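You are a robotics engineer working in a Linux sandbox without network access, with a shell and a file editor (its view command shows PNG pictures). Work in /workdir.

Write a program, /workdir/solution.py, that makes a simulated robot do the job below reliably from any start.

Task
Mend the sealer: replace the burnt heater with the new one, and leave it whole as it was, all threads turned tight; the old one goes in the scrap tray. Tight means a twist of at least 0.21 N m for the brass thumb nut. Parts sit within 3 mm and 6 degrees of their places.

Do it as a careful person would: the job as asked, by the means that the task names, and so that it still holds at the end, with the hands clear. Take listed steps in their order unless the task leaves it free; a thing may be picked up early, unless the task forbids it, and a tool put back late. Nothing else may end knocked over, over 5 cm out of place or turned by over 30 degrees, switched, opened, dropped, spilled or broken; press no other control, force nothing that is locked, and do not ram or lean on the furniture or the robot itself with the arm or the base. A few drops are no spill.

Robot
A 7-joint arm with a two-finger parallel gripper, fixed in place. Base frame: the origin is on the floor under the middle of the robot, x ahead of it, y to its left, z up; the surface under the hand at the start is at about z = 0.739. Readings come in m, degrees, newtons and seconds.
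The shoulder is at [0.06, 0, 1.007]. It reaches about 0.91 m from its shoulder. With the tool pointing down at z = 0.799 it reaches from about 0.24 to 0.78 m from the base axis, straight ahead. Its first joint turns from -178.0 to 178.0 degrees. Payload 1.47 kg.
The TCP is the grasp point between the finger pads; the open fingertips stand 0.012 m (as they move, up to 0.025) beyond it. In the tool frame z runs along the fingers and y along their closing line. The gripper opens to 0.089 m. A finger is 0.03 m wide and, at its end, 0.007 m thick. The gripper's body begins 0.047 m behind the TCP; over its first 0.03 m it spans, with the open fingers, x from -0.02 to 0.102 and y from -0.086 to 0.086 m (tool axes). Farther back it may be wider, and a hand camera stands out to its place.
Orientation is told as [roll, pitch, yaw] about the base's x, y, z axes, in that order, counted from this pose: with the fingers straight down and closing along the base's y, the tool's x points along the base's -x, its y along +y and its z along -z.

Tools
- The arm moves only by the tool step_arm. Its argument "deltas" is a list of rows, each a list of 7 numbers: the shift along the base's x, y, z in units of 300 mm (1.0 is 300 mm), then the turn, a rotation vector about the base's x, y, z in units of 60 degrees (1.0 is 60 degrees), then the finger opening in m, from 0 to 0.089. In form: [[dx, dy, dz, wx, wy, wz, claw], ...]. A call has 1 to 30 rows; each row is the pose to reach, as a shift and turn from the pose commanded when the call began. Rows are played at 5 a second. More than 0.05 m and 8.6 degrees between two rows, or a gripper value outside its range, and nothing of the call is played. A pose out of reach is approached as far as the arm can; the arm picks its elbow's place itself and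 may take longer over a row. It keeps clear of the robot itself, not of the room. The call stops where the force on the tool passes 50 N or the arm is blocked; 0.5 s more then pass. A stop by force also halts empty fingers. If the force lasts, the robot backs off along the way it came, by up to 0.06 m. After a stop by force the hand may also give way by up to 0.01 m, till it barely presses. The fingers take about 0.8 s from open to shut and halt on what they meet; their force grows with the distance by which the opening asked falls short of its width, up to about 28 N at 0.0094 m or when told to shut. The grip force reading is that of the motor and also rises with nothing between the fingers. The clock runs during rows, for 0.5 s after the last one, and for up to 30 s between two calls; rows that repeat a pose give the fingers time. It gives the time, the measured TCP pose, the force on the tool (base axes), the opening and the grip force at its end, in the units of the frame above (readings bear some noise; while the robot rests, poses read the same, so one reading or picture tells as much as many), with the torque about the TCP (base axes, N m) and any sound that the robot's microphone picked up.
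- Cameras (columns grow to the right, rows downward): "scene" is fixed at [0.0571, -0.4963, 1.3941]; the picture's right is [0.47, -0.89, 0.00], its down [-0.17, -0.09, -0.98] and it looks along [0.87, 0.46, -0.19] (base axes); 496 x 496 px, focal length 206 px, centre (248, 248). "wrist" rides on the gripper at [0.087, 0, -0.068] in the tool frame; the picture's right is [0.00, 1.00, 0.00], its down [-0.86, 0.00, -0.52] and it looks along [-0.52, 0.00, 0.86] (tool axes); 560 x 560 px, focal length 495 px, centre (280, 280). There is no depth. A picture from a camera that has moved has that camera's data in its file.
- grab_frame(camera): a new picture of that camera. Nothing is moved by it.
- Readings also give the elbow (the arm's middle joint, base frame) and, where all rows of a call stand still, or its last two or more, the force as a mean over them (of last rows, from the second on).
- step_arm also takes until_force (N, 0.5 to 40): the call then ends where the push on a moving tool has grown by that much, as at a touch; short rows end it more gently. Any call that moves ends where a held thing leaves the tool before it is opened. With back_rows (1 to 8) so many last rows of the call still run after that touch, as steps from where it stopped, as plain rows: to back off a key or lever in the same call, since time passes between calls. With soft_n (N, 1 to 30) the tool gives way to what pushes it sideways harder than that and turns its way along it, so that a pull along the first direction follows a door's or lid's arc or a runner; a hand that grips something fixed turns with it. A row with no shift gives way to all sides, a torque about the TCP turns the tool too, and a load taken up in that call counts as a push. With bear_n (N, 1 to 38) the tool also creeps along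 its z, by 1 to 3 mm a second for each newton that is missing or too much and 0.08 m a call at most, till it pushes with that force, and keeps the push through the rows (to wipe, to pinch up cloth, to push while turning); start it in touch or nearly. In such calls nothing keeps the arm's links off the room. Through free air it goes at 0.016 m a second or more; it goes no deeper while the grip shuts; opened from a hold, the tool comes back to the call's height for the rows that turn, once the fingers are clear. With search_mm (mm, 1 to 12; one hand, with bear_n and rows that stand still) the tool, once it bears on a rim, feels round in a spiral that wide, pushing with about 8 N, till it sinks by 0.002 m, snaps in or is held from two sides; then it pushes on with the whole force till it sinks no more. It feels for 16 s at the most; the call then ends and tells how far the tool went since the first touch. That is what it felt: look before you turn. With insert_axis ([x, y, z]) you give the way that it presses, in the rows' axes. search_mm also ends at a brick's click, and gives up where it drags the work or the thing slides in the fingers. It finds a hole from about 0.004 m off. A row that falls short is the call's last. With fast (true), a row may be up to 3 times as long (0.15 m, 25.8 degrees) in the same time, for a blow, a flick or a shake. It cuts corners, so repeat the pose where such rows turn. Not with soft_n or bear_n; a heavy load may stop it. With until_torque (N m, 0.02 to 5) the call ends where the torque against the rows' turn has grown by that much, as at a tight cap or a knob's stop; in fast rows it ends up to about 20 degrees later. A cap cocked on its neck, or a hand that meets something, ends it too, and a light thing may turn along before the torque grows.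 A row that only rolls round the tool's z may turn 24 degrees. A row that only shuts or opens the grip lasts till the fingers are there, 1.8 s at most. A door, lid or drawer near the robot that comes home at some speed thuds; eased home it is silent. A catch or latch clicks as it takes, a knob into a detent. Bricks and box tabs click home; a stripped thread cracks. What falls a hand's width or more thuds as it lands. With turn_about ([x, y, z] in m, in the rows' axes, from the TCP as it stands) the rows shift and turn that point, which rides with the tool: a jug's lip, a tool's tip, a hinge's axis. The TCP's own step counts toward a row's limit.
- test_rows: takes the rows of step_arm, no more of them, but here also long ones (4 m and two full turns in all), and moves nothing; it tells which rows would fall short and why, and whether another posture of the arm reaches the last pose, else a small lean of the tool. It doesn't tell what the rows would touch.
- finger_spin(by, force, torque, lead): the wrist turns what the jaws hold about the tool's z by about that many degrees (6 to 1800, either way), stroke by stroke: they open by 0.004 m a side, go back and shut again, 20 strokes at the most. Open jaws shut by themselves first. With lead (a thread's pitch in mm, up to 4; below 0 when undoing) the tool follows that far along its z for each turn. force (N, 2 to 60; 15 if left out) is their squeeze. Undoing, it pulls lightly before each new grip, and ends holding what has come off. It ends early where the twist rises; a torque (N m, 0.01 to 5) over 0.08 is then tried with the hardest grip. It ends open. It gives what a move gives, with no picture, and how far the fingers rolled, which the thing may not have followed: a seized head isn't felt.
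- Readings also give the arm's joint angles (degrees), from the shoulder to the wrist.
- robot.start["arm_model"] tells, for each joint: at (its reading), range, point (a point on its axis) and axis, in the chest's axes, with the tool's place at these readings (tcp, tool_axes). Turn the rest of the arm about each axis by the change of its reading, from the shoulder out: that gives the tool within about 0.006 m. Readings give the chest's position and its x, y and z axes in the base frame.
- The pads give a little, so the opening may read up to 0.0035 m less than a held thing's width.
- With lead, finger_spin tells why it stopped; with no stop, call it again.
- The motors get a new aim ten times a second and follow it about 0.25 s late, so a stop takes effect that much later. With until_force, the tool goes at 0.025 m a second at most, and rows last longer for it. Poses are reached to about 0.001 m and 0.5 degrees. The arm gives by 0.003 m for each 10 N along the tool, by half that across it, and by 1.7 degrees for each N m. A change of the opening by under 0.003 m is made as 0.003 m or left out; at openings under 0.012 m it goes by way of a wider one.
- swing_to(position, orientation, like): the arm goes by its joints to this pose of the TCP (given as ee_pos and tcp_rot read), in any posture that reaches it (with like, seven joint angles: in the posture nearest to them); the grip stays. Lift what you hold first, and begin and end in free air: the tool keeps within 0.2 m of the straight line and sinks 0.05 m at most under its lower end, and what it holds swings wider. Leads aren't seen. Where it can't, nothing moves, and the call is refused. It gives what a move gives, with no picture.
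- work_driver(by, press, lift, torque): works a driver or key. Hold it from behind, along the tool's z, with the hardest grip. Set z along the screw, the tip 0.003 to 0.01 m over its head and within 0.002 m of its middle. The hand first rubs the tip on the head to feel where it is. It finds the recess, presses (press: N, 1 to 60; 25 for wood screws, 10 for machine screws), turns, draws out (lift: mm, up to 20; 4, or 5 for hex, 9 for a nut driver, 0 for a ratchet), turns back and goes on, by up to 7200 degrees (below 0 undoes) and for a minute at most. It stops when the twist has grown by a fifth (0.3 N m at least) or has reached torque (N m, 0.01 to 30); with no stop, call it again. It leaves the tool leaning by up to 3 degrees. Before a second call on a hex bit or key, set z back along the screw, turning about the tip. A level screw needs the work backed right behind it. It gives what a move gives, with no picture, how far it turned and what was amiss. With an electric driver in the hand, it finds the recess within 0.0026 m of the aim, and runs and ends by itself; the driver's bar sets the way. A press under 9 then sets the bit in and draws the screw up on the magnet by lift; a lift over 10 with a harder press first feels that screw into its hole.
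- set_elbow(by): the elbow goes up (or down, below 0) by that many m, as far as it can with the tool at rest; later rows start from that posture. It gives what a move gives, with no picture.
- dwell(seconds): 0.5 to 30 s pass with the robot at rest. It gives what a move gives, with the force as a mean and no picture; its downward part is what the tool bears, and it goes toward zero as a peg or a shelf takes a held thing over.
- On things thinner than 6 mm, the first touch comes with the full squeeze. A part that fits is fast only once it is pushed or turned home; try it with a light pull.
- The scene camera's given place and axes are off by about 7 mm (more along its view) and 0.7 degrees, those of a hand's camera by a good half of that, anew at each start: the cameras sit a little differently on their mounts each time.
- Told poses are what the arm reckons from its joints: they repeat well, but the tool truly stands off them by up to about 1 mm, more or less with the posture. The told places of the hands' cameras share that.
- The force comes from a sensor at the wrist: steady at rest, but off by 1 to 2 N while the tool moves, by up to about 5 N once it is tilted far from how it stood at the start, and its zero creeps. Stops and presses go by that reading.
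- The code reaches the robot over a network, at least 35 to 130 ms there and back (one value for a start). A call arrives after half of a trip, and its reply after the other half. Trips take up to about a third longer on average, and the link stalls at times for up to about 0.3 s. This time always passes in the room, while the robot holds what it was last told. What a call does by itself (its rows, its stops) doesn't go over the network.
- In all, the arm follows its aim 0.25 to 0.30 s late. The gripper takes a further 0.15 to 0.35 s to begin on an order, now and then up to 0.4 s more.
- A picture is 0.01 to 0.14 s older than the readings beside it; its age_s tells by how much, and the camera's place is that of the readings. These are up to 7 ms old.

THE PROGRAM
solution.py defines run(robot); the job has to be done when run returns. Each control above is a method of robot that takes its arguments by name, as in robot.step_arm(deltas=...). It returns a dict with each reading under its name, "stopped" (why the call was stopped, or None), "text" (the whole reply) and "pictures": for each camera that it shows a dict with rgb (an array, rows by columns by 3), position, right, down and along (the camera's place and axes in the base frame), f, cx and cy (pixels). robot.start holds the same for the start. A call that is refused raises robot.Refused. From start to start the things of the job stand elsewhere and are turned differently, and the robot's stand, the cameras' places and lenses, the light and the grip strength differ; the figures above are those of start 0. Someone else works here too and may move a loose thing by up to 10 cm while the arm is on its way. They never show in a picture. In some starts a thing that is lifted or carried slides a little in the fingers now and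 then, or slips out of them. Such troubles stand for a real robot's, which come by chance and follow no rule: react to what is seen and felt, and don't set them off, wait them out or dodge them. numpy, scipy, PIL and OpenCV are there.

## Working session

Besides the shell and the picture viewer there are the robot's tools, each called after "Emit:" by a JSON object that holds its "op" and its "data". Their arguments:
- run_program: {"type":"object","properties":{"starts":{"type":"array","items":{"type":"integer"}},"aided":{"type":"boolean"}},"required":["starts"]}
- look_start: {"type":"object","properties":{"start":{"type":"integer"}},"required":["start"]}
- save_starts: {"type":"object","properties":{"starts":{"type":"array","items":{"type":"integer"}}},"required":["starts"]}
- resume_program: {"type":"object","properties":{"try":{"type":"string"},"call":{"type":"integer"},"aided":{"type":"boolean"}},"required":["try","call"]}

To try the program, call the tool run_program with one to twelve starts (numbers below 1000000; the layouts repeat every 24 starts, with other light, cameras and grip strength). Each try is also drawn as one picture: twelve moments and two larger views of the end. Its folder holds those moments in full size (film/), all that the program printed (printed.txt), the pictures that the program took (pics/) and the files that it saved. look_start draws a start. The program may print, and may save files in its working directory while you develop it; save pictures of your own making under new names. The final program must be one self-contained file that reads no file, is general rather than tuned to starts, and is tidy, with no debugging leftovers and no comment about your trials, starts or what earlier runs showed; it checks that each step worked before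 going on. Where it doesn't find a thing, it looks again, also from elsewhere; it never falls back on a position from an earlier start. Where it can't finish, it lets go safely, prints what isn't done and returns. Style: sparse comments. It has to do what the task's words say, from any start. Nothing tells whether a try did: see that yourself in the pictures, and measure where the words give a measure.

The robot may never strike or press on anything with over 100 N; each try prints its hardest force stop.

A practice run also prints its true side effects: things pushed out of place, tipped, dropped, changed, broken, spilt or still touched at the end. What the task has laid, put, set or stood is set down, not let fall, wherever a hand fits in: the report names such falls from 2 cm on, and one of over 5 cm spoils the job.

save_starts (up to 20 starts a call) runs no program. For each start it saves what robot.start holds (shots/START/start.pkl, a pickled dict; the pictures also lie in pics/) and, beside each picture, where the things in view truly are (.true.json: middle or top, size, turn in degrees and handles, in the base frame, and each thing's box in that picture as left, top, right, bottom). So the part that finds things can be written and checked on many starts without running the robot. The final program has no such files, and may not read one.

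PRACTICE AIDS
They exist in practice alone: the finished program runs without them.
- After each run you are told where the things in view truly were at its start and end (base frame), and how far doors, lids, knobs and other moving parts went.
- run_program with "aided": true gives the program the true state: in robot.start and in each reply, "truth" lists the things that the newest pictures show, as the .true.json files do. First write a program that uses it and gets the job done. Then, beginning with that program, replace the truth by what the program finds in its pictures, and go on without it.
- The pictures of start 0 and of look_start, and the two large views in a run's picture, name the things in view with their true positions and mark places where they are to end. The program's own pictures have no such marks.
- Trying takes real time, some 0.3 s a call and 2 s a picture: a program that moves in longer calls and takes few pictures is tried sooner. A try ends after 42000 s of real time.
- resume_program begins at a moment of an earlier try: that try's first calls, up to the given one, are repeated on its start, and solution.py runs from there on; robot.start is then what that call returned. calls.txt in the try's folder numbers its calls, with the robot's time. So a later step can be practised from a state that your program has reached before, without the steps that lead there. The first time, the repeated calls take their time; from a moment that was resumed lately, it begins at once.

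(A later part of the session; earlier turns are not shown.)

```bash
cd /workdir && ls && cat build.sh && wc -l src/*.py && cat src/a_head.py src/c_arm.py
```

```text
base.py
build.sh
cy.py
cy2.py
drops.py
e1.py
e2.py
e3.py
e4.py
e5.py
e6.py
e7.py
ed.py
harness
lay.py
lib.py
mont.py
ov.py
pics
pm.py
runs
shots
slips.py
solution.py
src
src_draft1
src_draft2
src_draft3
src_draft4
st.py
start0
survey_aided.py
t1.py
t10.py
t2.py
t3.py
t4.py
t5.py
t6.py
t7.py
t8.py
t9.py
t_br.py
t_br2.py
t_burnt.py
t_cal1.py
t_cal2.py
t_cal3.py
t_cal4.py
t_cal5.py
t_map.py
tab.py
tq.py
v0.py
why.py
#!/bin/sh
# build.sh [final]
cd /workdir
if [ "$1" = final ]; then cat src/[a-y]_*.py > solution.py; else cat src/*.py > solution.py; fi
python3 -c "import ast;ast.parse(open('solution.py').read());exec(open('solution.py').read())"
   88 src/a_head.py
  267 src/b_view.py
  135 src/c_arm.py
  213 src/d_parts.py
  245 src/e_place.py
  403 src/f_hand.py
  197 src/g_job.py
   78 src/z_dev.py
 1626 total
"""Replace the burnt heater of the fin wheel sealer."""
from collections import namedtuple
from itertools import combinations, cycle

import cv2
import numpy as np
from scipy import ndimage
from scipy.optimize import least_squares
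from scipy.spatial import cKDTree
from scipy.spatial.transform import Rotation

UP = np.array([0.0, 0.0, 1.0])
DOWN = np.diag([-1.0, 1.0, -1.0])
OPEN = 0.089
BENCH_GUESS = 0.74

# The sealer, in metres from its middle and above the bench.
STUD_U, SHAFT_U = 0.1, 0.0345
BASE_TOP, BRIDGE_TOP, NUT_TOP, STUD_TOP = 0.04, 0.122, 0.137, 0.139
NUT_RIM, BEARING_RIM = 0.0137, 0.007


class Failure(Exception):
    """A step that could not be done."""


def turn(vector):
    return Rotation.from_rotvec(vector, degrees=True).as_matrix()


def turn_between(start, end):
    return Rotation.from_matrix(end @ start.T).as_rotvec(degrees=True)


def heading(yaw):
    return turn(UP * yaw)[:, 0]


def yaw_of(vector):
    return float(np.degrees(np.arctan2(vector[1], vector[0])))


def wrap(angle, period=360.0):
    return (angle + period / 2) % period - period / 2


def at_height(point, height):
    return np.array([point[0], point[1], height])


def is_near(point, others, distance=0.015):
    return any(np.linalg.norm((point - other)[:2]) < distance for other in others)


def hand_axes(yaw, lean=0.0):
    """Tool axes with the camera facing yaw; lean swings the fingertips to the camera's side."""
    return turn(UP * yaw) @ turn([0.0, lean, 0.0]) @ DOWN


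def tip_length(gap):
    """How far the fingertips stand beyond the TCP; they move on an arc."""
    return np.sqrt(0.055 ** 2 - (gap / 2 - 0.009) ** 2) - 0.03


def circle(radius, count=72):
    """Points and outward normals of a circle in the x-y plane."""
    angles = np.linspace(0, 2 * np.pi, count, endpoint=False)
    normals = np.stack([np.cos(angles), np.sin(angles), 0 * angles], -1)
    return radius * normals, normals


def polygon(corners, spacing):
    """Points and outward normals along a counter-clockwise polygon in the x-y plane."""
    points, normals = [], []
    for a, b in zip(corners, np.roll(corners, -1, 0)):
        length = np.linalg.norm(b - a)
        for t in np.linspace(0, 1, int(length / spacing) + 3)[1:-1]:
            points.append([*(a + t * (b - a)), 0.0])
            normals.append([(b - a)[1] / length, (a - b)[0] / length, 0.0])
    return np.array(points), np.array(normals)


def rectangle(length, width, spacing):
    return polygon(np.array([[1, 1], [-1, 1], [-1, -1], [1, -1]]) * [length / 2, width / 2], spacing)


def lattice(*axes):
    return np.stack(np.meshgrid(*axes, indexing="ij"), -1).reshape(-1, len(axes))


SHOULDER = np.array([0.06, 0.0, 1.007])
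ARM_SPAN, HAND_LENGTH, WRIST_OFFSET = 0.649, 0.2467, 0.076


def azimuth(point):
    return yaw_of(point - SHOULDER)


def spare_reach(tcp, axes):
    to_shoulder = SHOULDER - (tcp - HAND_LENGTH * axes[:, 2])
    along = to_shoulder @ axes[:, 2]
    return ARM_SPAN - np.hypot(along, np.linalg.norm(to_shoulder - along * axes[:, 2]) - WRIST_OFFSET)


def hand_yaw(axes):
    return yaw_of(axes[:, 1]) - 90


def wrist_roll(tcp, axes):
    """About what the last joint reads with the elbow up."""
    return wrap(azimuth(tcp) - hand_yaw(axes) + 180)


def leaned_into_reach(tcp, axes):
    for lean in range(0, 60, 2):
        leaned = turn(heading(azimuth(tcp) - 90) * lean) @ axes
        if spare_reach(tcp, leaned) > 0.012:
            break
    return tcp, leaned


def drawn_into_reach(tcp, axes):
    inward = -heading(azimuth(tcp))
    for distance in np.arange(0, 0.3, 0.003):
        if spare_reach(tcp + inward * distance, axes) > 0.004:
            break
    return tcp + inward * distance, axes


def hand_clearance(tcp, axes, gap, obstacles):
    """Least distance from the fingers, and from the rest of the hand, to the obstacle points."""
    local = (obstacles - tcp) @ axes
    local[:, 1] = np.abs(local[:, 1])
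    tip, inner = tip_length(gap), gap / 2
    boxes = np.array([[[-0.015, inner, tip - 0.035], [0.015, inner + 0.011, tip]],
                      [[-0.02, inner, -0.06], [0.02, max(0.06, inner + 0.042), tip - 0.035]],
                      [[-0.04, 0.0, -0.3], [0.04, 0.06, -0.077]],
                      [[-0.02, 0.0, -0.14], [0.11, 0.045, -0.047]]])
    outside = np.maximum(boxes[:, None, 0] - local, local - boxes[:, None, 1])
    distances = (np.linalg.norm(outside.clip(0), axis=-1) + outside.max(-1).clip(None, 0)).min(1)
    return distances[0], distances[1:].min()


def path_between(start, end, step=0.04, angle=8.0):
    """Poses along a straight line that turn the way round which the last joint allows."""
    (a, a_axes), (b, b_axes) = start, end
    spin = azimuth(b) - azimuth(a) - wrist_roll(b, b_axes) + wrist_roll(a, a_axes)
    tilt = turn_between(a_axes, turn(-UP * spin) @ b_axes)
    count = int(max(np.linalg.norm(b - a) / step, np.linalg.norm(tilt + UP * spin) / angle)) + 1
    return [(a + (b - a) * t, turn(UP * spin * t) @ turn(tilt * t) @ a_axes)
            for t in np.arange(1, count + 1) / count]


class Arm:
    """Absolute moves on top of the robot's relative ones."""

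    def __init__(self, robot):
        self.robot = robot
        self.mount = np.zeros(6)
        self.claw = OPEN
        self.read(robot.start)
        self.aim, self.aim_axes = self.tcp, self.axes

    def read(self, reply):
        self.tcp = np.array(reply["ee_pos"], float)
        self.axes = Rotation.from_euler("xyz", reply["tcp_rot"], degrees=True).as_matrix() @ DOWN
        self.force = np.array(reply.get("mean force", reply["wrist_force"]), float)
        self.torque = np.array(reply["torque"], float)
        self.gap = reply["finger_gap"]
        self.joints = reply["joint angles"]

    def follow(self, poses, rest=0, **options):
        """Play these poses; gives the reason if the robot stopped on the way."""
        poses = list(poses) + [poses[-1]] * rest
        while poses:
            rows = []
            for tcp, axes in poses[:30]:
                spin = turn_between(self.aim_axes, axes)
                if np.linalg.norm(spin) > 150:
                    break
                rows.append([*map(float, (tcp - self.aim) / 0.3), *map(float, spin / 60), self.claw])
            reply = self.robot.step_arm(deltas=rows, **options)
            self.read(reply)
            self.aim, self.aim_axes = poses[len(rows) - 1]
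            poses = poses[len(rows):]
            short = np.linalg.norm(self.aim - self.tcp) > 0.012 or self.aim_axes[:, 2] @ self.axes[:, 2] < 0.995
            if reply["stopped"] or short:
                self.aim, self.aim_axes = self.tcp, self.axes
                return reply["stopped"] or "the arm fell short"
        return None

    def move(self, tcp=None, axes=None, step=0.04, angle=8.0, rest=0, **options):
        end = (self.aim if tcp is None else tcp, self.aim_axes if axes is None else axes)
        return self.follow(path_between((self.aim, self.aim_axes), end, step, angle), rest, **options)

    def travel(self, tcp=None, axes=None, **options):
        stopped = self.move(tcp, axes, **options)
        if stopped:
            raise Failure(f"a move was stopped ({stopped})")

    def jaws(self, opening):
        self.claw = float(min(opening, OPEN))
        self.follow([(self.aim, self.aim_axes)])

    def swing(self, tcp, axes):
        """Go by the joints, into the posture with the elbow up."""
        angles = Rotation.from_matrix(axes @ DOWN).as_euler("xyz", degrees=True)
        like = [azimuth(tcp), 10.0, 0.0, 75.0, 0.0, 75.0, wrist_roll(tcp, axes)]
        reply = self.robot.swing_to(position=tcp.tolist(), orientation=angles.tolist(), like=like)
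        self.read(reply)
        self.aim, self.aim_axes = self.tcp, self.axes

    @property
    def wound_up(self):
        return abs(self.joints[2]) > 80

    def raise_elbow(self):
        if abs(self.joints[2]) > 45:
            self.read(self.robot.set_elbow(by=0.25))

    def look(self):
        reply = self.robot.grab_frame(camera="wrist")
        return View(reply["pictures"]["wrist"], self.tcp, self.axes, self.gap, self.mount)
```

```bash
cd /workdir && cat src/f_hand.py
```

```text
LEANS = (0, 6, 12, 18, 25, 32, 40, 48)
SEAT_LEANS = LEANS[:4]
STEEP, TIPPING = 60, 30
ABOVE_SEALER = 0.178
PITCH, THREAD = 0.00125, 0.0075
FINAL_TWIST, LEAST_TWIST = 0.34, 0.28


class Handler(Workplace):
    """Picks, carries, fits and turns parts."""

    def close_on(self, part, tolerance=0.003):
        arm = self.arm
        arm.jaws(0.0)
        if abs(arm.gap - part.kind.width) > tolerance:
            raise part.missed("was not gripped")
        self.hold = Hold(part, arm)

    def let_go(self, slack):
        width, self.hold = self.hold.width, None
        self.arm.jaws(width + slack)

    def rise(self, height):
        arm = self.arm
        top = max(arm.aim[2], self.sealer.origin[2] + height)
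        arm.travel(*drawn_into_reach(at_height(arm.aim, top), arm.aim_axes), step=0.015, rest=1)

    def reach_down(self, part, tcp, axes):
        arm = self.arm
        above = max(part.pin_top, part.place[2]) if part.fitted else part.place[2]
        arm.claw = part.kind.width + 0.016
        arm.travel(tcp + UP * (above - part.place[2] + 0.025), axes, step=0.03, rest=1)
        if arm.move(tcp, step=0.004, until_force=6):
            raise part.missed("left no room for the fingers")

    def hover_over_seat(self, part):
        self.arm.claw = OPEN
        tcp = at_height(part.seat, self.sealer.origin[2] + ABOVE_SEALER + 0.007)
        self.go_over(*leaned_into_reach(tcp, hand_axes(part.seat_yaw)))

    def locate(self, part, rounds=3):
        """Find a loose part; one that lies askew, or where a pick has failed, is first laid out properly."""
        tried = []
        for views in self.search(part):
            seen = self.recognise(part, views)
            awkward = rounds and part.kind is not TRAY and (not seen or is_near(part.place, part.false_leads))
            if awkward and self.lay_out(part, views, seen, tried):
                return self.locate(part, rounds - 1)
            if seen:
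                return
        part.false_leads = []
        raise Failure(f"the {part.name} was not found")

    def lay_out(self, part, views, seen, tried):
        """Tells whether the part could be found in another pose and was moved."""
        if part.kind is BRIDGE:
            edge = Part(part.name, EDGEWAYS, seat_yaw=part.seat_yaw, fitted=False)
            if self.recognise(edge, views):
                part.disturbed(edge.place)
                self.push_over(edge)
                return True
        elif part.kind is not WHEEL:
            for place in [part.place] if seen else [place for view in views for place, _ in self.patches(part, view)]:
                pose = not is_near(place, tried) and self.inspect(part, place)
                tried.append(place)
                if pose:
                    part.disturbed(place)
                    self.lay_flat(part, *pose)
                    return True
        if seen:
            part.disturbed(part.place)
            self.feel_down(*self.plan_grasp(part, {0: 0.0}), part.kind.width + 0.02)
            self.close_on(part, 0.009)
            self.arm.travel(self.arm.aim + UP * 0.03, step=0.015)
            self.lay_aside()
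        return seen

    def feel_down(self, tcp, axes, opening):
        arm = self.arm
        arm.claw = min(opening, OPEN)
        self.go_over(tcp + UP * 0.05, axes)
        if arm.move(tcp, step=0.003, until_force=5):
            arm.travel(arm.aim + UP * 0.002)

    def push_over(self, edge):
        arm = self.arm
        tcp, axes = self.plan_grasp(edge, {0: 0.0})
        aside = max((axes[:, 1] * 0.03, axes[:, 1] * -0.03),
                    key=lambda way: np.linalg.norm(self.obstacles() - edge.place - way, axis=1).min())
        self.feel_down(tcp + aside + axes[:, 2] * (tip_length(0) - tip_length(OPEN)), axes, OPEN)
        arm.move(arm.aim + aside, step=0.003, until_force=8)
        arm.travel(arm.aim + UP * 0.05, step=0.02)

    def find_again(self, part):
        """Find a part that slipped or was moved: on its pin if it was lost near it, else on the bench."""
        if part.kind is UPTURNED:
            part.kind = NUT
        if part.place is not None and np.linalg.norm((part.place - part.seat)[:2]) < 0.06:
            self.hover_over_seat(part)
            heights = np.arange(0, part.pin_top + part.kind.size[2] - part.seat[2], 0.007)
            part.fitted = self.sight_on_pin(part, self.arm.look(), heights, 0.4)
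        if not part.fitted:
            self.locate(part)

    def pull(self, rise, step, force):
        """Lift with no more than this force; tells whether the part came along."""
        arm = self.arm
        top = at_height(arm.aim, arm.tcp[2] + rise)
        return not arm.move(top, step=step, until_force=force) and arm.tcp[2] > top[2] - 0.003

    def draw_off(self, part):
        for force in (18, 32):
            if self.pull(part.pin_top + part.kind.size[2] + 0.006 - self.held_place()[2], 0.003, force):
                part.fitted = False
                return
            if not self.still_held():
                break
        raise part.missed("did not come off")

    def lift_off(self, part):
        self.hover_over_seat(part)
        self.reach_down(part, *grasp_pose(part.kind, part.place, part.seat_yaw, 0))
        self.close_on(part)
        self.draw_off(part)

    def still_held(self):
        return self.arm.gap > self.hold.width - 0.005

    def has_slid(self, tolerance):
        place = self.held_place()
        found = find_part(self.arm.look(), self.held.kind, place, 0.012)
        return not found or np.linalg.norm(found[0].place - place) > tolerance

    def check_hold(self, tolerance):
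        part = self.held
        if self.has_slid(tolerance + 0.0005 * part.slides):
            part.slides += 1
            raise Failure(f"the {part.name} slid in the fingers")

    def set_down(self, option, slack=0.016):
        arm, part = self.arm, self.held
        self.go_over(option.tcp + UP * 0.04, option.axes)
        slid = self.has_slid(0.003)
        touched = arm.move(option.tcp + UP * (0.015 if slid else 0.005), step=0.005, until_force=5)
        if touched and not slid and self.still_held():
            self.fixtures.append(np.array([option.place - UP * part.kind.size[2]]))
            raise Failure(f"something is in the way of the {part.name}")
        touched = touched or arm.move(option.tcp - UP * 0.012, step=0.001, until_force=4)
        if not touched or not self.still_held():
            raise Failure(f"the {part.name} was not set down")
        part.place, part.yaw = option.place, option.yaw
        self.let_go(slack)
        arm.travel(option.tcp + UP * 0.05, step=0.02)

    def free_places(self, part, obstacles):
        """Places on the bench with room for this part, each with a cost."""
        tree = cKDTree(obstacles[:, :2])
        for u, back in lattice(np.arange(-0.34, 0.35, 0.02), np.arange(-0.26, 0.01, 0.02)):
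            place = self.sealer.at(u, back, part.kind.size[2])
            rim = np.vstack([body_points(part.kind, place, part.seat_yaw)[::3], place])
            room, edge = tree.query(rim[:, :2])[0].min(), self.bench.margin(rim).min()
            if room < 0.025 or edge < 0.02:
                continue
            cost = 5 * np.linalg.norm(place - part.seat) + 20 * max(0, np.hypot(*place[:2]) - 0.68)
            yield place, cost + 60 * max(0, 0.055 - room) + 20 * max(0, 0.14 - edge)

    def lay_aside(self):
        part, obstacles, options = self.held, self.obstacles(), []
        for place, cost in self.free_places(part, obstacles):
            for spin in (0,) if part.kind is BRIDGE else range(-135, 181, 45):
                tcp, axes = self.hold.pose(place, part.seat_yaw + spin)
                twist = abs(wrap(hand_yaw(axes) - part.seat_yaw))
                options.append(Option(cost + twist / 100, tcp, axes, place, part.seat_yaw + spin))
        best = self.best_pose(options, OPEN, obstacles)
        if not best:
            raise Failure(f"there is no room for the {part.name}")
        self.set_down(best)

    def put_tilted(self, part, offset, height, leans, slack):
        """Lower a part, with its middle at this offset in the hand, onto a place with room for these leans."""
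        arm, obstacles, options = self.arm, self.obstacles(part), []
        gap = arm.gap + 0.02
        for place, cost in sorted(self.free_places(part, obstacles), key=lambda free: free[1])[:120]:
            middle = place + UP * (height - part.kind.size[2])
            for yaw in azimuth(place) + np.array([-110, -80, 80, 110]):
                twist = abs(wrap(yaw - hand_yaw(arm.axes)))
                first, *later = [Option(cost + twist / 100, middle - axes @ offset, axes, middle, yaw)
                                 for axes in (hand_axes(yaw, lean) for lean in leans)]
                if all(self.best_pose([option], gap, obstacles) for option in later):
                    options.append(first)
        best = self.best_pose(options, gap, obstacles)
        if not best:
            raise Failure(f"there is no room to turn the {part.name}")
        self.go_over(best.tcp + UP * 0.04, best.axes)
        part.place = best.place
        arm.travel(best.tcp + UP * 0.01, step=0.012, rest=1)
        if not arm.move(best.tcp - UP * 0.03, step=0.001, until_force=3):
            raise Failure(f"the {part.name} was not set down")
        part.lost = True
        self.let_go(slack)
        arm.travel(arm.aim + UP * 0.002)
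        return best

    def tip_down(self, part, middle, lean):
        """Grip the part whose middle is between the fingers and put it down with the hand at this lean."""
        arm = self.arm
        arm.jaws(0.0)
        part.place = at_height(middle, self.sealer.origin[2] + part.kind.size[2])
        if arm.gap < 0.008:
            raise Failure(f"the {part.name} was not gripped")
        self.hold = Hold(part, arm)
        offset = (middle - arm.tcp) @ arm.axes * [1, 0, 1]
        arm.travel(arm.aim + UP * 0.03, step=0.015)
        self.put_tilted(part, offset, part.kind.size[0] / 2, [lean], 0.02)
        arm.travel(arm.aim + UP * 0.05, step=0.02)

    def lay_flat(self, part, middle, axis):
        """Take a tilted part to a free place, and turn it as level as the grip allows."""
        options = []
        for spin in range(0, 360, 15):
            yaw, oblique = yaw_of(axis) + spin, spin % 90 > 0 and abs(axis[2]) < 0.97
            tilt = wrap(np.degrees(np.arctan2(axis @ heading(yaw), axis[2])) - 30, 180) + 30
            for lean in (-20, -10, *LEANS):
                last = np.clip(lean - tilt, -TIPPING, TIPPING)
                upright = (hand_axes(yaw, last) @ hand_axes(yaw, lean).T @ axis)[2]
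                cost = abs(lean) / 30 + 12 * (1 - abs(upright)) + (upright < 0) + 18 * oblique
                for shift in (0 * UP, UP * 0.003, heading(yaw) * 0.007, heading(yaw) * -0.007):
                    pose = rim_pose(part.kind, middle + shift, yaw, lean)
                    options.append(Option(cost + 2 * shift.any(), *pose, lean=last))
        opening = part.kind.size[0] + 0.014
        best = self.best_pose(options, opening, self.obstacles(part), 0.05)
        if not best:
            raise Failure(f"the hand cannot get at the {part.name}")
        self.feel_down(best.tcp, best.axes, opening)
        self.tip_down(part, middle, best.lean)

    def turn_over(self):
        """Right the held nut: stand it on its rim, grip it anew and tip it onto its boss."""
        nut = self.held
        disc = self.hold.offset - 0.01 * self.hold.axes[:, 2]
        stood = self.put_tilted(nut, disc, NUT.size[0] / 2, [STEEP - 90, TIPPING], 0.007)
        nut.kind = NUT
        self.arm.travel(*rim_pose(NUT, stood.place, stood.yaw, TIPPING), angle=6, rest=2)
        self.tip_down(nut, stood.place, -TIPPING)
        self.locate(nut)

    def plan_grasp(self, part, leans):
        leans = {STEEP: 0.0} if part.kind is UPTURNED else leans
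        yaws = part.yaw + np.arange(0, 360, 180 if part.kind.period == 180 else 15)
        options = [Option(abs(wrap(yaw - part.seat_yaw)) / 100 + leans.get(lean, 8 + lean / 15),
                          *grasp_pose(part.kind, part.place, yaw, lean)) for yaw in yaws for lean in {*LEANS, *leans}]
        best = self.best_pose(options, part.kind.width + 0.016, self.obstacles(part), 0.06)
        if not best:
            raise part.missed("is out of the hand's reach")
        return best.tcp, best.axes

    def pick_up(self, part, leans):
        arm = self.arm
        for _ in range(3):
            tcp, axes = self.plan_grasp(part, leans)
            arm.claw = OPEN
            self.go_over(tcp + UP * 0.06, axes)
            kind, place, yaw = part.kind, part.place, part.yaw
            self.sight(part, 0.04, kind.plain)
            if part.kind is kind and np.linalg.norm(part.place - place) < 0.004 and abs(part.yaw - yaw) < 5:
                break
        self.reach_down(part, tcp + part.place - place, turn(UP * (part.yaw - yaw)) @ axes)
        self.close_on(part)
        self.hold = None
        self.sight(part, 0.006, FAINT)
        self.hold = Hold(part, arm)
        arm.travel(arm.aim + UP * 0.03, step=0.015)

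    def take(self, part, leans):
        """Get a part in hand with one of these leans (each with a cost), by way of the bench if need be."""
        for _ in range(5):
            if self.held is not part:
                if part.fitted:
                    self.lift_off(part)
                else:
                    self.pick_up(part, leans)
            wanted = [STEEP] if part.kind is UPTURNED else leans
            if all(abs(self.hold.lean - lean) > 2.5 for lean in wanted):
                self.lay_aside()
            elif part.kind is UPTURNED:
                self.turn_over()
            else:
                return
        raise Failure(f"no grip on the {part.name} suits where it has to go")

    def slide_on(self, part, yaw, short=0.0):
        """Lower the held part over its shaft or stud, to its seat or that much short of it."""
        arm = self.arm
        tcp, axes = self.hold.pose(part.seat + UP * short, yaw)
        clear = tcp + UP * (part.pin_top + part.kind.size[2] - part.seat[2] - short + 0.014)
        self.go_over(clear, axes)
        self.check_hold(0.0013)
        arm.travel(clear - UP * 0.01, step=0.005)
        for force in (8, 12, 16):
            arm.move(at_height(arm.aim, tcp[2] - 0.005), step=0.0012, until_force=force)
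            if not self.still_held():
                break
            if arm.tcp[2] < tcp[2] + 0.002:
                part.place, part.yaw, part.fitted = self.held_place(), yaw, True
                return
            arm.move(rest=2, bear_n=8, search_mm=3)
            arm.aim = arm.tcp
        arm.move(at_height(arm.aim, clear[2]), step=0.003, until_force=25)
        raise Failure(f"the {part.name} did not go on")

    def turning_range(self, nut):
        """The least lean, and the widest range of hand yaws, with which this nut can be turned."""
        middle = azimuth(nut.seat) + 180
        spins = np.arange(-110, 111, 10)
        best = None
        for lean in SEAT_LEANS:
            free = []
            for spin in spins:
                tcp, axes = grasp_pose(NUT, nut.seat, middle + spin, lean)
                room = min(hand_clearance(tcp, axes, 0.04, self.leaflet)) if len(self.leaflet) else 1.0
                free.append(spare_reach(tcp + UP * 0.03, axes) > 0.006 and room > 0.012)
            labels, count = ndimage.label(free)
            if count:
                span = spins[labels == np.bincount(labels)[1:].argmax() + 1]
                if best is None or np.ptp(span) > best[2] - best[1]:
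                    best = (lean, middle + span[0], middle + span[-1])
                if np.ptp(span) >= 100:
                    break
        if best is None or best[2] - best[1] < 40:
            raise Failure(f"the {nut.name} is out of reach")
        return best

    def stroke(self, nut, lean, end, rise=0.0, pace=None, **options):
        """Turn the hand about the stud to this yaw while the nut rises that far."""
        arm = self.arm
        pace = pace or (8.0 if lean else 20.0)
        middle = azimuth(nut.seat) + 180
        start = middle + wrap(hand_yaw(arm.aim_axes) - middle)
        place = at_height(nut.seat, nut.place[2])
        steps = np.linspace(0, 1, int(abs(end - start) / pace) + 2)
        poses = [grasp_pose(NUT, place + UP * rise * t, start + (end - start) * t, lean) for t in steps]
        stopped = arm.follow(poses, fast=pace > 8.5, **options)
        if rise:
            nut.place = place + UP * rise * (middle + wrap(hand_yaw(arm.axes) - middle) - start) / (end - start)
        return stopped

    def regrip(self, nut, lean, yaw):
        """Take a new grip at this yaw; gives the twist that the empty hand reads there."""
        self.let_go(0.009)
        if self.stroke(nut, lean, yaw):
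            raise Failure(f"the hand met something at the {nut.name}")
        idle_twist = self.twist_on(nut)
        self.close_on(nut)
        return idle_twist

    def twist_on(self, nut):
        arm = self.arm
        return (arm.torque + np.cross(arm.tcp - nut.seat, arm.force))[2]

    def grip_on_stud(self, nut, lean, yaw):
        tcp, axes = grasp_pose(NUT, nut.place, yaw, lean)
        self.go_over(tcp + UP * 0.03, axes)
        self.reach_down(nut, tcp, axes)
        self.close_on(nut)

    def unscrew(self, nut):
        lean, low, high = self.turning_range(nut)
        self.grip_on_stud(nut, lean, low)
        self.stroke(nut, lean, low + 20, pace=4)
        for _ in range(int(12 * 360 / (high - low))):
            left = nut.seat[2] + THREAD + 0.0005 - nut.place[2]
            self.stroke(nut, lean, high, min(PITCH * (high - low) / 360, left))
            if nut.place[2] > nut.seat[2] + THREAD and self.pull(0.009, 0.001, 6):
                return self.draw_off(nut)
            self.regrip(nut, lean, low)
        raise nut.missed("did not come off")

    def screw_down(self, nut, lean, low, high):
        """Run the held nut down its thread, slowly near the end, and tighten it."""
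        for _ in range(int(10 * 360 / (high - low))):
            height = nut.place[2] - nut.seat[2]
            drop = min(PITCH * (high - low) / 360, height)
            near = height - drop < 0.002
            stopped = self.stroke(nut, lean, low, -drop, 5 if near else None, until_torque=0.15 if near else 0.3)
            if stopped and near and self.tighten(nut, lean, (low + high) / 2 + 20):
                return
            self.regrip(nut, lean, high)
        raise nut.missed("did not get tight")

    def tighten(self, nut, lean, start):
        """Turn on in small steps up to the final twist, or as far as the fingers can before they slip."""
        idle_twist = self.regrip(nut, lean, start)
        twists = []
        for yaw in start - np.arange(2, 41, 2):
            self.stroke(nut, lean, yaw, pace=3)
            twists.append(self.twist_on(nut) - idle_twist)
            if sum(twists[-3:]) / 3 > FINAL_TWIST:
                return True
            if len(twists) > 5 and np.mean(twists) < 0.08:
                return False
        return np.mean(sorted(twists)[-4:]) > LEAST_TWIST
```

```bash
cd /workdir && cat src/g_job.py; cat src/z_dev.py
```

```text
class Repair(Handler):
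    """The job's steps; each takes up from whatever state a failed try has left."""

    def __init__(self, robot):
        super().__init__(robot)
        self.nuts, self.stack = [], []
        self.old = self.new = self.tray = None
        self.asides = cycle((0.0, 0.015, 0.03))

    def prepare(self):
        self.arm.claw, self.arm.mount[:] = OPEN, 0.0
        views = []
        for sweep in SWEEPS:
            views += self.sweep(*sweep)
            self.sealer = sealer = spot_sealer(views, BENCH_GUESS)
            if sealer:
                break
        else:
            raise Failure("the sealer was not found")
        side = self.burnt_side(self.measure_sealer(next(self.asides)))
        self.bench = BenchMap(views, sealer)
        self.leaflet = self.bench.leaflet(sealer.yaw)
        self.fixtures = [sealer_points(sealer), self.leaflet]
        yaw = sealer.yaw + 90 * side
        studs, shafts = (sealer.at(height=top)[2] for top in (STUD_TOP, BRIDGE_TOP))
        self.nuts = [Part(f"{name} thumb nut", NUT, sealer.at(u, 0, NUT_TOP), sealer.yaw - 90, studs)
                     for name, u in (("left", STUD_U), ("right", -STUD_U))]
        self.stack = [Part("bridge", BRIDGE, sealer.at(0, 0, BRIDGE_TOP), yaw, studs),
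                      Part("collar", COLLAR, sealer.at(side * SHAFT_U, 0, 0.111), yaw, shafts),
                      Part("wheel", WHEEL, sealer.at(side * SHAFT_U, 0, 0.099), yaw, shafts)]
        self.old = Part("burnt heater", BURNT, sealer.at(side * SHAFT_U, 0, 0.072), yaw, shafts)
        self.new = Part("new heater", HEATER, self.old.seat, yaw, shafts, fitted=False)
        self.tray = Part("scrap tray", TRAY, fitted=False)
        self.parts = self.nuts + self.stack + [self.old, self.new, self.tray]
        for part in (self.new, self.tray):
            if not self.recognise(part, views):
                self.locate(part)

    def burnt_side(self, front):
        reds = []
        for side in (-1, 1):
            wall = circle(0.0275, 36)[0][22:33] + [side * SHAFT_U, 0.0, 0.055]
            reds.append(is_red(front.sample(self.sealer.points(wall))[0]).mean())
        if max(reds) < 0.5 or min(reds) > 0.25:
            raise Failure("the burnt heater could not be told from the sound one")
        return -1 if reds[0] < reds[1] else 1

    def take_stock(self, part):
        if self.hold:
            self.lay_aside()
        if part.lost:
            self.find_again(part)

    def remove(self, part):
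        self.take_stock(part)
        if part.fitted and part.kind is NUT:
            self.unscrew(part)
        elif part.fitted:
            self.lift_off(part)
        if self.hold:
            self.lay_aside()

    def tray_pose(self, pose_for):
        middle = self.tray.place + UP * (TRAY_FLOOR - TRAY.size[2] + BURNT.size[2])
        places = [middle - heading(azimuth(middle)) * nearer for nearer in (0.0, 0.005, 0.009)]
        options = [Option(index / 3 + abs(wrap(yaw - self.old.seat_yaw)) / 400, *pose_for(place, yaw), place, yaw)
                   for index, place in enumerate(places) for yaw in self.tray.yaw + np.arange(0, 360, 10)]
        return self.best_pose(options, BURNT.width + 0.007, self.obstacles(self.old), 0.05)

    def in_tray(self):
        offset = (self.old.place - self.tray.place) @ turn(UP * self.tray.yaw)
        return not self.hold and abs(offset[0]) < 0.032 and abs(offset[1]) < 0.022

    def scrap(self, old):
        self.take_stock(old)
        self.locate(self.tray)
        if self.in_tray():
            return
        poses = {lean: self.tray_pose(lambda place, yaw: grasp_pose(BURNT, place, yaw, lean)) for lean in LEANS}
        costs = {lean: pose.cost + lean / 30 for lean, pose in poses.items() if pose}
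        least = min(costs.values(), default=0.0)
        self.take(old, {lean: cost - least for lean, cost in costs.items() if cost < least + 2})
        best = self.tray_pose(self.hold.pose)
        if best:
            self.go_over(*drawn_into_reach(best.tcp + UP * 0.12, best.axes))
            self.sight(self.tray, 0.008, FAINT)
            best = self.tray_pose(self.hold.pose)
        if not best:
            raise Failure("the hand cannot get at the scrap tray")
        self.go_over(best.tcp + UP * 0.04, best.axes)
        self.check_hold(0.003)
        self.set_down(best, slack=0.007)
        views = self.look_at(self.tray.place, 0.3)
        old.lost = True
        if not (self.recognise(self.tray, views) and self.recognise(old, views) and self.in_tray()):
            raise Failure("the burnt heater was not seen in the tray")

    def check_seated(self, part):
        self.rise(ABOVE_SEALER)
        self.arm.jaws(OPEN)
        part.lost = True
        if not self.sight_on_pin(part, self.arm.look(), (0.0,), FAINT) or not part.seated:
            raise Failure(f"the {part.name} was not seen on its seat")

    def fit(self, part):
        self.take_stock(part)
        if part.seated:
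            return
        self.take(part, {lean: lean / 15 for lean in SEAT_LEANS})
        yaws = part.seat_yaw + np.arange(0, 360, 60 if part.kind is WHEEL else 360)
        yaw = min(yaws, key=lambda yaw: abs(wrap(hand_yaw(self.hold.pose(part.seat, yaw)[1]) - part.seat_yaw)))
        self.slide_on(part, yaw)
        self.let_go(0.014)
        self.check_seated(part)

    def screw_on(self, nut):
        lean, low, high = self.turning_range(nut)
        self.take_stock(nut)
        if nut.fitted and not nut.seated:
            self.remove(nut)
        if nut.fitted:
            self.grip_on_stud(nut, lean, high)
        else:
            self.take(nut, {lean: 0.0})
            self.slide_on(nut, high, THREAD)
            nut.place = nut.place - UP * 0.0006
        self.screw_down(nut, lean, low, high)
        self.let_go(0.014)
        self.check_seated(nut)

    def back_off(self):
        """After a failure: let go of what is fast, note what was lost, and get the hand clear."""
        arm, part = self.arm, self.held
        arm.move()
        if part and not self.still_held():
            part.place, part.lost, self.hold = self.held_place(), True, None
        elif part and part.fitted:
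            self.hold = None
        if not self.hold and arm.claw < arm.gap - 0.003:
            arm.jaws(arm.gap + 0.01)
        if self.sealer:
            top = max(arm.aim[2], self.sealer.origin[2] + (0.08 if self.hold else ABOVE_SEALER))
            arm.move(*drawn_into_reach(at_height(arm.aim, top), arm.aim_axes), step=0.015)
        arm.raise_elbow()

    def attempt(self, step, *parts, tries=8):
        for left in reversed(range(tries)):
            try:
                return step(*parts)
            except (Failure, self.arm.robot.Refused) as trouble:
                self.back_off()
                if not left:
                    raise Failure(str(trouble)) from trouble
                print(f"Trying again: {trouble}")

    def steps(self):
        return ([(f"take off the {part.name}", self.remove, part) for part in self.nuts + self.stack]
                + [("put the burnt heater in the scrap tray", self.scrap, self.old)]
                + [(f"fit the {part.name}", self.fit, part) for part in [self.new] + self.stack[::-1]]
                + [(f"screw the {nut.name} tight", self.screw_on, nut) for nut in self.nuts])

    def withdraw(self):
        arm = self.arm
        if self.hold:
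            try:
                self.lay_aside()
            except (Failure, arm.robot.Refused):
                arm.move(at_height(arm.aim, self.sealer.origin[2]), step=0.004, until_force=4)
                self.hold = None
                self.back_off()
        if self.bench:
            self.stand_clear()


def run(robot):
    job = Repair(robot)
    undone = ["replace the heater"]
    try:
        job.attempt(job.prepare, tries=3)
        undone = [name for name, _, _ in job.steps()]
        for name, step, part in job.steps():
            try:
                job.attempt(step, part)
                undone.remove(name)
            except Failure as trouble:
                if part is not job.old or part.fitted or job.hold:
                    raise
                print(f"Going on although {trouble}.")
    except Failure as trouble:
        print(f"Stopped because {trouble}.")
    print(f"Not done: {'; '.join(undone)}." if undone else "The sealer is mended.")
    try:
        job.withdraw()
    except (Failure, robot.Refused) as trouble:
        print(f"The hand was not withdrawn: {trouble}")


# ---- development hooks ----
import pickle, sys, traceback
_run = run
_LOG = []
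_JOB = []
_NAMES = {'brass thumb nut':'nut','bearing bridge':'bridge','bronze wheel collar':'collar','knurled fin wheel':'wheel','burnt heater':'old','heater':'heater','scrap tray':'tray','insulating washer':'washer','leaflet':'leaflet'}
def _where():
    f = sys._getframe(2); names = []
    while f:
        n = f.f_code.co_name
        if n in ('attempt', 'run'): break
        if n not in ('follow', 'move', 'wrapped', '<listcomp>', '<lambda>', 'look', '_look'): names.append(n)
        f = f.f_back
    return '.'.join(names[::-1])
def _log(s):
    _LOG.append(s)
class _Spy:
    def __init__(self, robot):
        self._r = robot; self.start = robot.start; self.Refused = robot.Refused; self.n = 0; self.last = None
    def __getattr__(self, name):
        def wrapped(**kw):
            self.n += 1
            r = self.last = getattr(self._r, name)(**kw)
            if 'ee_pos' in r:
                j = _JOB[0] if _JOB else None
                p = np.array(r['ee_pos']); F = np.array(r['wrist_force'])
                if j is not None and j.sealer is not None:
                    M = np.array([heading(j.sealer.yaw + 90), heading(j.sealer.yaw), UP]); p = M @ (p - j.sealer.origin); F = M @ F
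                extra = [l for l in r['text'].split('\n') if l.startswith('heard')]
                f = lambda v, k: ','.join(f'{x:.{k}f}' for x in v)
                q = r['joint angles']
                _log(f"{self.n} t{r['time_s']:.0f} {_where()} p{f(p*1000,1)} r{f(r['tcp_rot'],1)} F{f(F,1)} T{f(r['torque'],2)} g{r['finger_gap']*1000:.1f} q{f(q,0)} {' '.join(extra)} {(r['stopped'] or '')[:62]}")
            return r
        return wrapped
_init = Workplace.__init__
def _job_init(self, robot):
    _init(self, robot); _JOB.append(self)
Workplace.__init__ = _job_init
_arm_look = Arm.look
def _look(self):
    v = _arm_look(self); r = self.robot.last; j = _JOB[0]; w = _where()
    d = dict(pic=dict(r['pictures']['wrist']), pos=self.tcp, rot=self.axes, gap=self.gap, truth=r.get('truth'), mount=self.mount.copy(), where=w,
             sealer=j.sealer and (j.sealer.origin.copy(), j.sealer.yaw), held=j.held and (j.held.name, j.hold.offset, j.hold.axes),
             parts={p.name: (p.place, p.yaw, p.fitted) for p in j.parts})
    f = sys._getframe(1)
    while f and 'part' not in f.f_locals and 'nut' not in f.f_locals: f = f.f_back
    d['part'] = f and getattr(f.f_locals.get('part', f.f_locals.get('nut')), 'name', None)
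    pickle.dump(d, open(f'{self.robot.n:04d}.pkl', 'wb'))
    s = f'{self.robot.n} LOOK {w} {d["part"]}'
    if j.held and r.get('truth'):
        c = j.held_place() - self.axes @ j.hold.axes[:, 2] * j.held.kind.size[2] / 2
        t = min((t for t in r['truth'] if 'centre' in t), key=lambda t: np.linalg.norm(t['centre'] - c))
        s += f" true-held {_NAMES.get(t['name'])} {np.round((t['centre'] - c) @ self.axes * 1000, 1)} yaw {t['yaw']} tilt {t['tilt']}"
    _log(s)
    return v
Arm.look = _look
_find = find_part
def find_part(view, kind, centre, half, *a, **k):
    r = _find(view, kind, centre, half, *a, **k)
    if r or half < 0.2: _log('   FIND ' + ' | '.join(f'{s.score:.2f} {np.round((s.place - centre) @ view.tool * 1000, 1)} y{s.yaw:.1f}' for s in r[:2]))
    return r
_ft = fit_solid
def fit_solid(kind, sights, place, bench):
    r = _ft(kind, sights, place, bench); S = _JOB[0].sealer; M = np.array([heading(S.yaw + 90), heading(S.yaw), UP])
    _log(f'   TILTED {len(sights)} at {np.round(M @ (place - S.origin) * 1000)} ' + (f'{np.round(M @ (r[0] - S.origin) * 1000, 1)} axis {np.round(M @ r[1], 2)}' if r else 'None'))
    return r
_print = print
def print(*a):
    s = ' '.join(map(str, a)); _log('PRINT ' + s); _print(s[:110])
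def run(robot):
    try:
        _run(_Spy(robot))
    except Exception:
        _log(traceback.format_exc()); print(traceback.format_exc()[-200:])
    finally:
        open('log.txt', 'w').write('\n'.join(_LOG) + '\n')
```

```bash
cd /workdir && cat src/e_place.py
```

```text
# Distance and height from the shoulder, the hand's lean and the directions, for each sweep over the bench.
SWEEPS = [(0.61, 0.26, 34, range(-82, 63, 24)), (0.52, 0.27, 18, range(-96, 97, 24)),
          (0.6, 0.2, 48, range(-84, 85, 24))]
CAMERA, GAZE = np.array([0.087, 0.0, -0.068]), np.array([-0.52, 0.0, 0.86])
FAINT = 0.25

Option = namedtuple("Option", "cost tcp axes place yaw lean", defaults=(None, None, None))


class Workplace:
    """What is known of the bench, and how to look and move about it."""

    def __init__(self, robot):
        self.arm = Arm(robot)
        self.sealer = self.bench = self.hold = None
        self.leaflet = np.zeros((0, 3))
        self.fixtures, self.parts = [], []

    @property
    def held(self):
        return self.hold and self.hold.part

    def held_place(self):
        return self.arm.tcp + self.arm.axes @ self.hold.offset

    def obstacles(self, without=None):
        loose = [body_points(part.kind, part.place, part.yaw) for part in self.parts
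                 if not (part.fitted or part.lost) and part not in (without, self.held)]
        return np.concatenate(self.fixtures + loose)

    def best_pose(self, options, gap, obstacles, rise=0.04):
        """The cheapest option that is in reach and leaves the hand room, or None."""
        best = None
        for option in sorted(options, key=lambda option: option.cost):
            cost, tcp, axes = option[:3]
            if best and cost >= best.cost:
                break
            reach = min(spare_reach(tcp, axes), spare_reach(tcp + UP * rise, axes))
            roll = abs(wrist_roll(tcp, axes))
            wrist_too_low = axes[2, 2] > -0.6 and not 45 < roll < 115
            if reach < 0.005 or np.hypot(*tcp[:2]) < 0.26 or roll > 165 or wrist_too_low:
                continue
            fingers, body = hand_clearance(tcp, axes, gap, obstacles)
            if fingers < 0.001 or body < 0.004:
                continue
            cost += 400 * max(0, 0.008 - fingers) + 150 * max(0, 0.025 - body)
            cost += 150 * max(0, 0.02 - reach) + max(0, roll - 130) / 25
            if not best or cost < best.cost:
                best = option._replace(cost=cost)
        return best

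    def room_at(self, tcp, axes, obstacles):
        gap = max(self.arm.gap, self.arm.claw)
        room = min(hand_clearance(tcp, axes, gap, obstacles))
        if self.hold:
            size = np.array(self.held.kind.size)
            local = (obstacles - tcp - axes @ self.hold.offset) @ axes @ self.hold.axes + UP * size[2] / 2
            room = min(room, np.linalg.norm((np.abs(local) - size / 2).clip(0), axis=1).min())
        if len(self.leaflet):
            room = min(room, min(hand_clearance(tcp, axes, gap, self.leaflet)) - 0.015)
        return room

    def go_over(self, tcp, axes):
        """Rise, cross above everything on the bench and come down to a pose in free air."""
        arm = self.arm
        if arm.wound_up:
            self.stand_clear()
        hang = 0.045 if self.hold and self.held.kind is WHEEL else 0.035
        low = max(arm.aim[2], tcp[2], self.sealer.origin[2] + 0.045 + hang)
        high = max(low, self.sealer.origin[2] + STUD_TOP + 0.012 + hang)
        obstacles = self.obstacles()
        best, best_room = None, -np.inf
        for height, inward in ((low, 0.0), (high, 0.0), (high, 0.07), (high, 0.15), (high + 0.05, 0.25)):
            ends = [(at_height(arm.aim, height), arm.aim_axes), (at_height(tcp, height), axes)]
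            inner = [(point - heading(azimuth(point)) * np.clip(np.hypot(*point[:2]) - 0.5, 0, inward), turned)
                     for point, turned in ends] if inward else []
            stops = [(arm.aim, arm.aim_axes), ends[0], *inner, ends[1], (tcp, axes)]
            for index in (1, -2):
                stops[index] = drawn_into_reach(*stops[index])
            legs = [path_between(a, b) for a, b in zip(stops, stops[1:])]
            room = min(min(self.room_at(*pose, obstacles), 10 * spare_reach(*pose))
                       for leg in legs[1:-1] for pose in leg)
            if room > best_room:
                best, best_room = legs, room
            if room > (0.03 if height < high else 0.009):
                break
        stopped = arm.follow([pose for leg in best for pose in leg + leg[-1:]])
        if stopped:
            raise Failure(f"a move was stopped ({stopped})")
        arm.raise_elbow()

    def stand_clear(self):
        """Draw the hand up and in, and unwind the shoulder there if it has turned itself round."""
        arm = self.arm
        direction = azimuth(arm.tcp)
        tcp, axes = SHOULDER + heading(direction) * 0.47 + UP * 0.08, hand_axes(direction + 180)
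        arm.move(*drawn_into_reach(at_height(arm.aim, tcp[2]), arm.aim_axes))
        arm.move(tcp, axes)
        if arm.wound_up or np.linalg.norm(arm.tcp - tcp) > 0.02:
            arm.swing(tcp, axes)

    def sweep(self, distance, height, lean, directions):
        arm, views = self.arm, []
        start = azimuth(arm.tcp)
        approach = self.go_over if self.bench else arm.swing
        approach(SHOULDER + heading(start) * 0.5 + UP * 0.24, hand_axes(start + 180, 20))
        for direction in directions[::1 if start < np.mean(directions) else -1]:
            arm.swing(SHOULDER + heading(direction) * distance + UP * height, hand_axes(direction + 180, lean))
            arm.move()
            views.append(arm.look())
        return views

    def look_at(self, point, distance, spin=0, lean=30):
        """Pictures of a point from above: one, or none if the camera cannot get there."""
        direction, options = azimuth(point), []
        for slant in range(-30, 50, 5):
            axes = turn(heading(direction - 90) * slant) @ hand_axes(direction + 180 + spin, lean)
            tcp = point - axes @ (CAMERA + distance * GAZE)
            options.append(Option(abs(slant) / 10 + 40 * max(0, spare_reach(tcp, axes) - 0.22), tcp, axes))
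        best = self.best_pose(options, OPEN, self.obstacles(), 0.0)
        if not best:
            return []
        self.arm.claw = OPEN
        self.go_over(best.tcp, best.axes)
        return [self.arm.look()]

    def note(self, part, sighting):
        part.place, part.lost = sighting.place, False
        if part.kind.period:
            part.yaw += wrap(sighting.yaw - part.yaw, part.kind.period)

    def sight(self, part, half, least):
        """Correct a part's place by a new picture."""
        view = self.arm.look()
        if self.hold:
            view.cover[view.shade([body_points(self.held.kind, self.held_place(), 0.0)])] = View.HIDDEN
        found = find_part(view, part.kind, part.place, half)
        if not found or found[0].score < least:
            raise part.missed("is not where it was")
        self.note(part, found[0])
        boss = find_part(view, UPTURNED, part.place, 0.008) if part.kind is NUT else []
        if boss and boss[0].score > 0.41:
            part.kind, part.place = UPTURNED, boss[0].place

    def sight_on_pin(self, part, view, heights, least):
        """Look for a part on its shaft or stud, at about these heights above its seat."""
        sightings = []
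        for height in heights:
            for found in find_part(view, part.kind, part.seat + UP * height, 0.006)[:1]:
                ray = found.place - view.eye
                place = view.eye + ray * ((part.seat - view.eye)[:2] @ ray[:2]) / (ray[:2] @ ray[:2])
                if found.score > least and np.linalg.norm((place - part.seat)[:2]) < 0.003:
                    sightings.append(found._replace(place=part.seat + UP * max(0.0, place[2] - part.seat[2])))
        if sightings:
            self.note(part, max(sightings, key=lambda found: found.score))
        return bool(sightings)

    def recognise(self, part, views):
        """Take the likeliest sighting of a loose part in these pictures, if there is one."""
        others = [other.place for other in self.parts
                  if not (other.name == part.name or other.lost or part.kind is TRAY or other.kind is TRAY)]
        best, best_score = None, part.kind.plain
        for view in views:
            centre = view.ground(view.middle, self.sealer.origin[2] + part.kind.size[2])
            hidden = view.shade(self.fixtures)
            for found in find_part(view, part.kind, centre, 0.65 * np.linalg.norm(centre - view.eye)):
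                doubts = sum(is_near(found.place, [place]) for place in part.false_leads[-2:])
                column, row = view.project(found.place).astype(int).clip(0, len(hidden) - 1)
                unlikely = hidden[row, column] or self.bench.margin(found.place) < 0.01
                score = found.score - 0.1 * doubts - 0.4 * is_near(found.place, others) - 0.25 * unlikely
                if score > best_score:
                    best, best_score = found, score
        if best:
            self.note(part, best)
        return bool(best)

    def search(self, part):
        """Sets of pictures in which a lost part may show, from ever farther off."""
        if part.place is not None:
            below = at_height(part.place, self.sealer.origin[2])
            for distance, spin in ((0.32, 0), (0.4, 70), (0.4, -70)):
                yield self.look_at(below, distance, spin)
        for sweep in SWEEPS:
            yield self.sweep(*sweep)

    def patches(self, part, view):
        """Patches that could be a coloured or black part in any pose, leaving out known things of a like colour."""
        known = [body_points(other.kind, other.place, other.yaw) for other in self.parts
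                 if not (other.lost or other is part or other.kind.colour is is_grey)]
        stack = np.concatenate([circle(0.03, 24)[0] + UP * BASE_TOP, circle(0.026, 24)[0] + UP * BRIDGE_TOP])
        known += [self.sealer.points(stack + [u, 0, 0]) for u in (-SHAFT_U, SHAFT_U)] + [self.leaflet]
        if part.kind is BURNT:
            known.append(self.sealer.points(rectangle(0.285, 0.108, 0.008)[0]))
        found = find_patches(view, part.kind, self.sealer.origin[2] + 0.02, known)
        return [(place, pixels) for place, pixels in found if self.bench.margin(place) > 0.01]

    def inspect(self, part, place):
        """Middle and axis of a round part near this place, by looks from three sides; or None."""
        sights = []
        for spin, lean in ((-80, 5), (0, 30), (80, 5)):
            for view in self.look_at(place, 0.26, spin, lean):
                sights += [(view, pixels) for seen, pixels in self.patches(part, view)
                           if np.linalg.norm(seen - place) < 0.035][:1]
        return fit_solid(part.kind, sights, place, self.sealer.origin[2]) if len(sights) > 1 else None

    def measure_sealer(self, aside):
        """Fix the sealer's pose and the camera's seat from close by; gives a picture of its front."""
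        arm, sealer, views = self.arm, self.sealer, []
        left, right = hand_axes(sealer.yaw + 90), hand_axes(sealer.yaw - 90)

        def look_from(axes, *stands):
            for u, back, height in stands:
                arm.travel(*leaned_into_reach(sealer.at(u, back - aside, height), axes), rest=2)
                views.append(arm.look())
            if len(views) > 1 and calibrate(views, sealer, arm.mount) > 1.5:
                raise Failure("the sealer could not be measured")

        for middle in np.linspace(azimuth(arm.tcp), azimuth(sealer.origin), 3)[1:]:
            arm.swing(SHOULDER + heading(middle) * 0.55 + UP * 0.2, hand_axes(middle + 180, 20))
        look_from(turn(heading(sealer.yaw - 90) * 42) @ left, (-0.06, -0.16, 0.23))
        arm.swing(*leaned_into_reach(sealer.at(-0.04, -0.03, 0.27), left))
        look_from(left, (-0.055, -0.01, 0.27))
        look_from(left, (-STUD_U, 0, 0.185), (STUD_U, 0, 0.185))
        for axes in (left, right):
            arm.travel(*leaned_into_reach(sealer.at(0.04, -0.05, 0.27), axes))
        look_from(right, (0.05, -0.01, 0.27), (STUD_U, 0, 0.185), (-STUD_U, 0, 0.185))
        self.feel_bridge(right)
        if calibrate(views[1:], sealer, arm.mount, height_known=True) > 1.0:
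            raise Failure("the bridge was not felt where it was seen")
        return views[0]

    def feel_bridge(self, axes):
        """Take the sealer's height from a touch on its bridge."""
        arm, sealer = self.arm, self.sealer
        arm.claw = 0.0
        arm.travel(sealer.at(0, 0, 0.185), axes)
        arm.travel(sealer.at(0, 0, BRIDGE_TOP + tip_length(0) + 0.014), step=0.02, rest=1)
        if not arm.move(arm.aim - UP * 0.028, step=0.0008, until_force=3):
            raise Failure("the bridge was not felt")
        sealer.origin[2] = arm.tcp[2] - tip_length(0) - BRIDGE_TOP - 0.0003
        arm.travel(sealer.at(0, 0, 0.185), axes)
        arm.claw = OPEN
        arm.travel(sealer.at(0, -0.06, 0.2))
```

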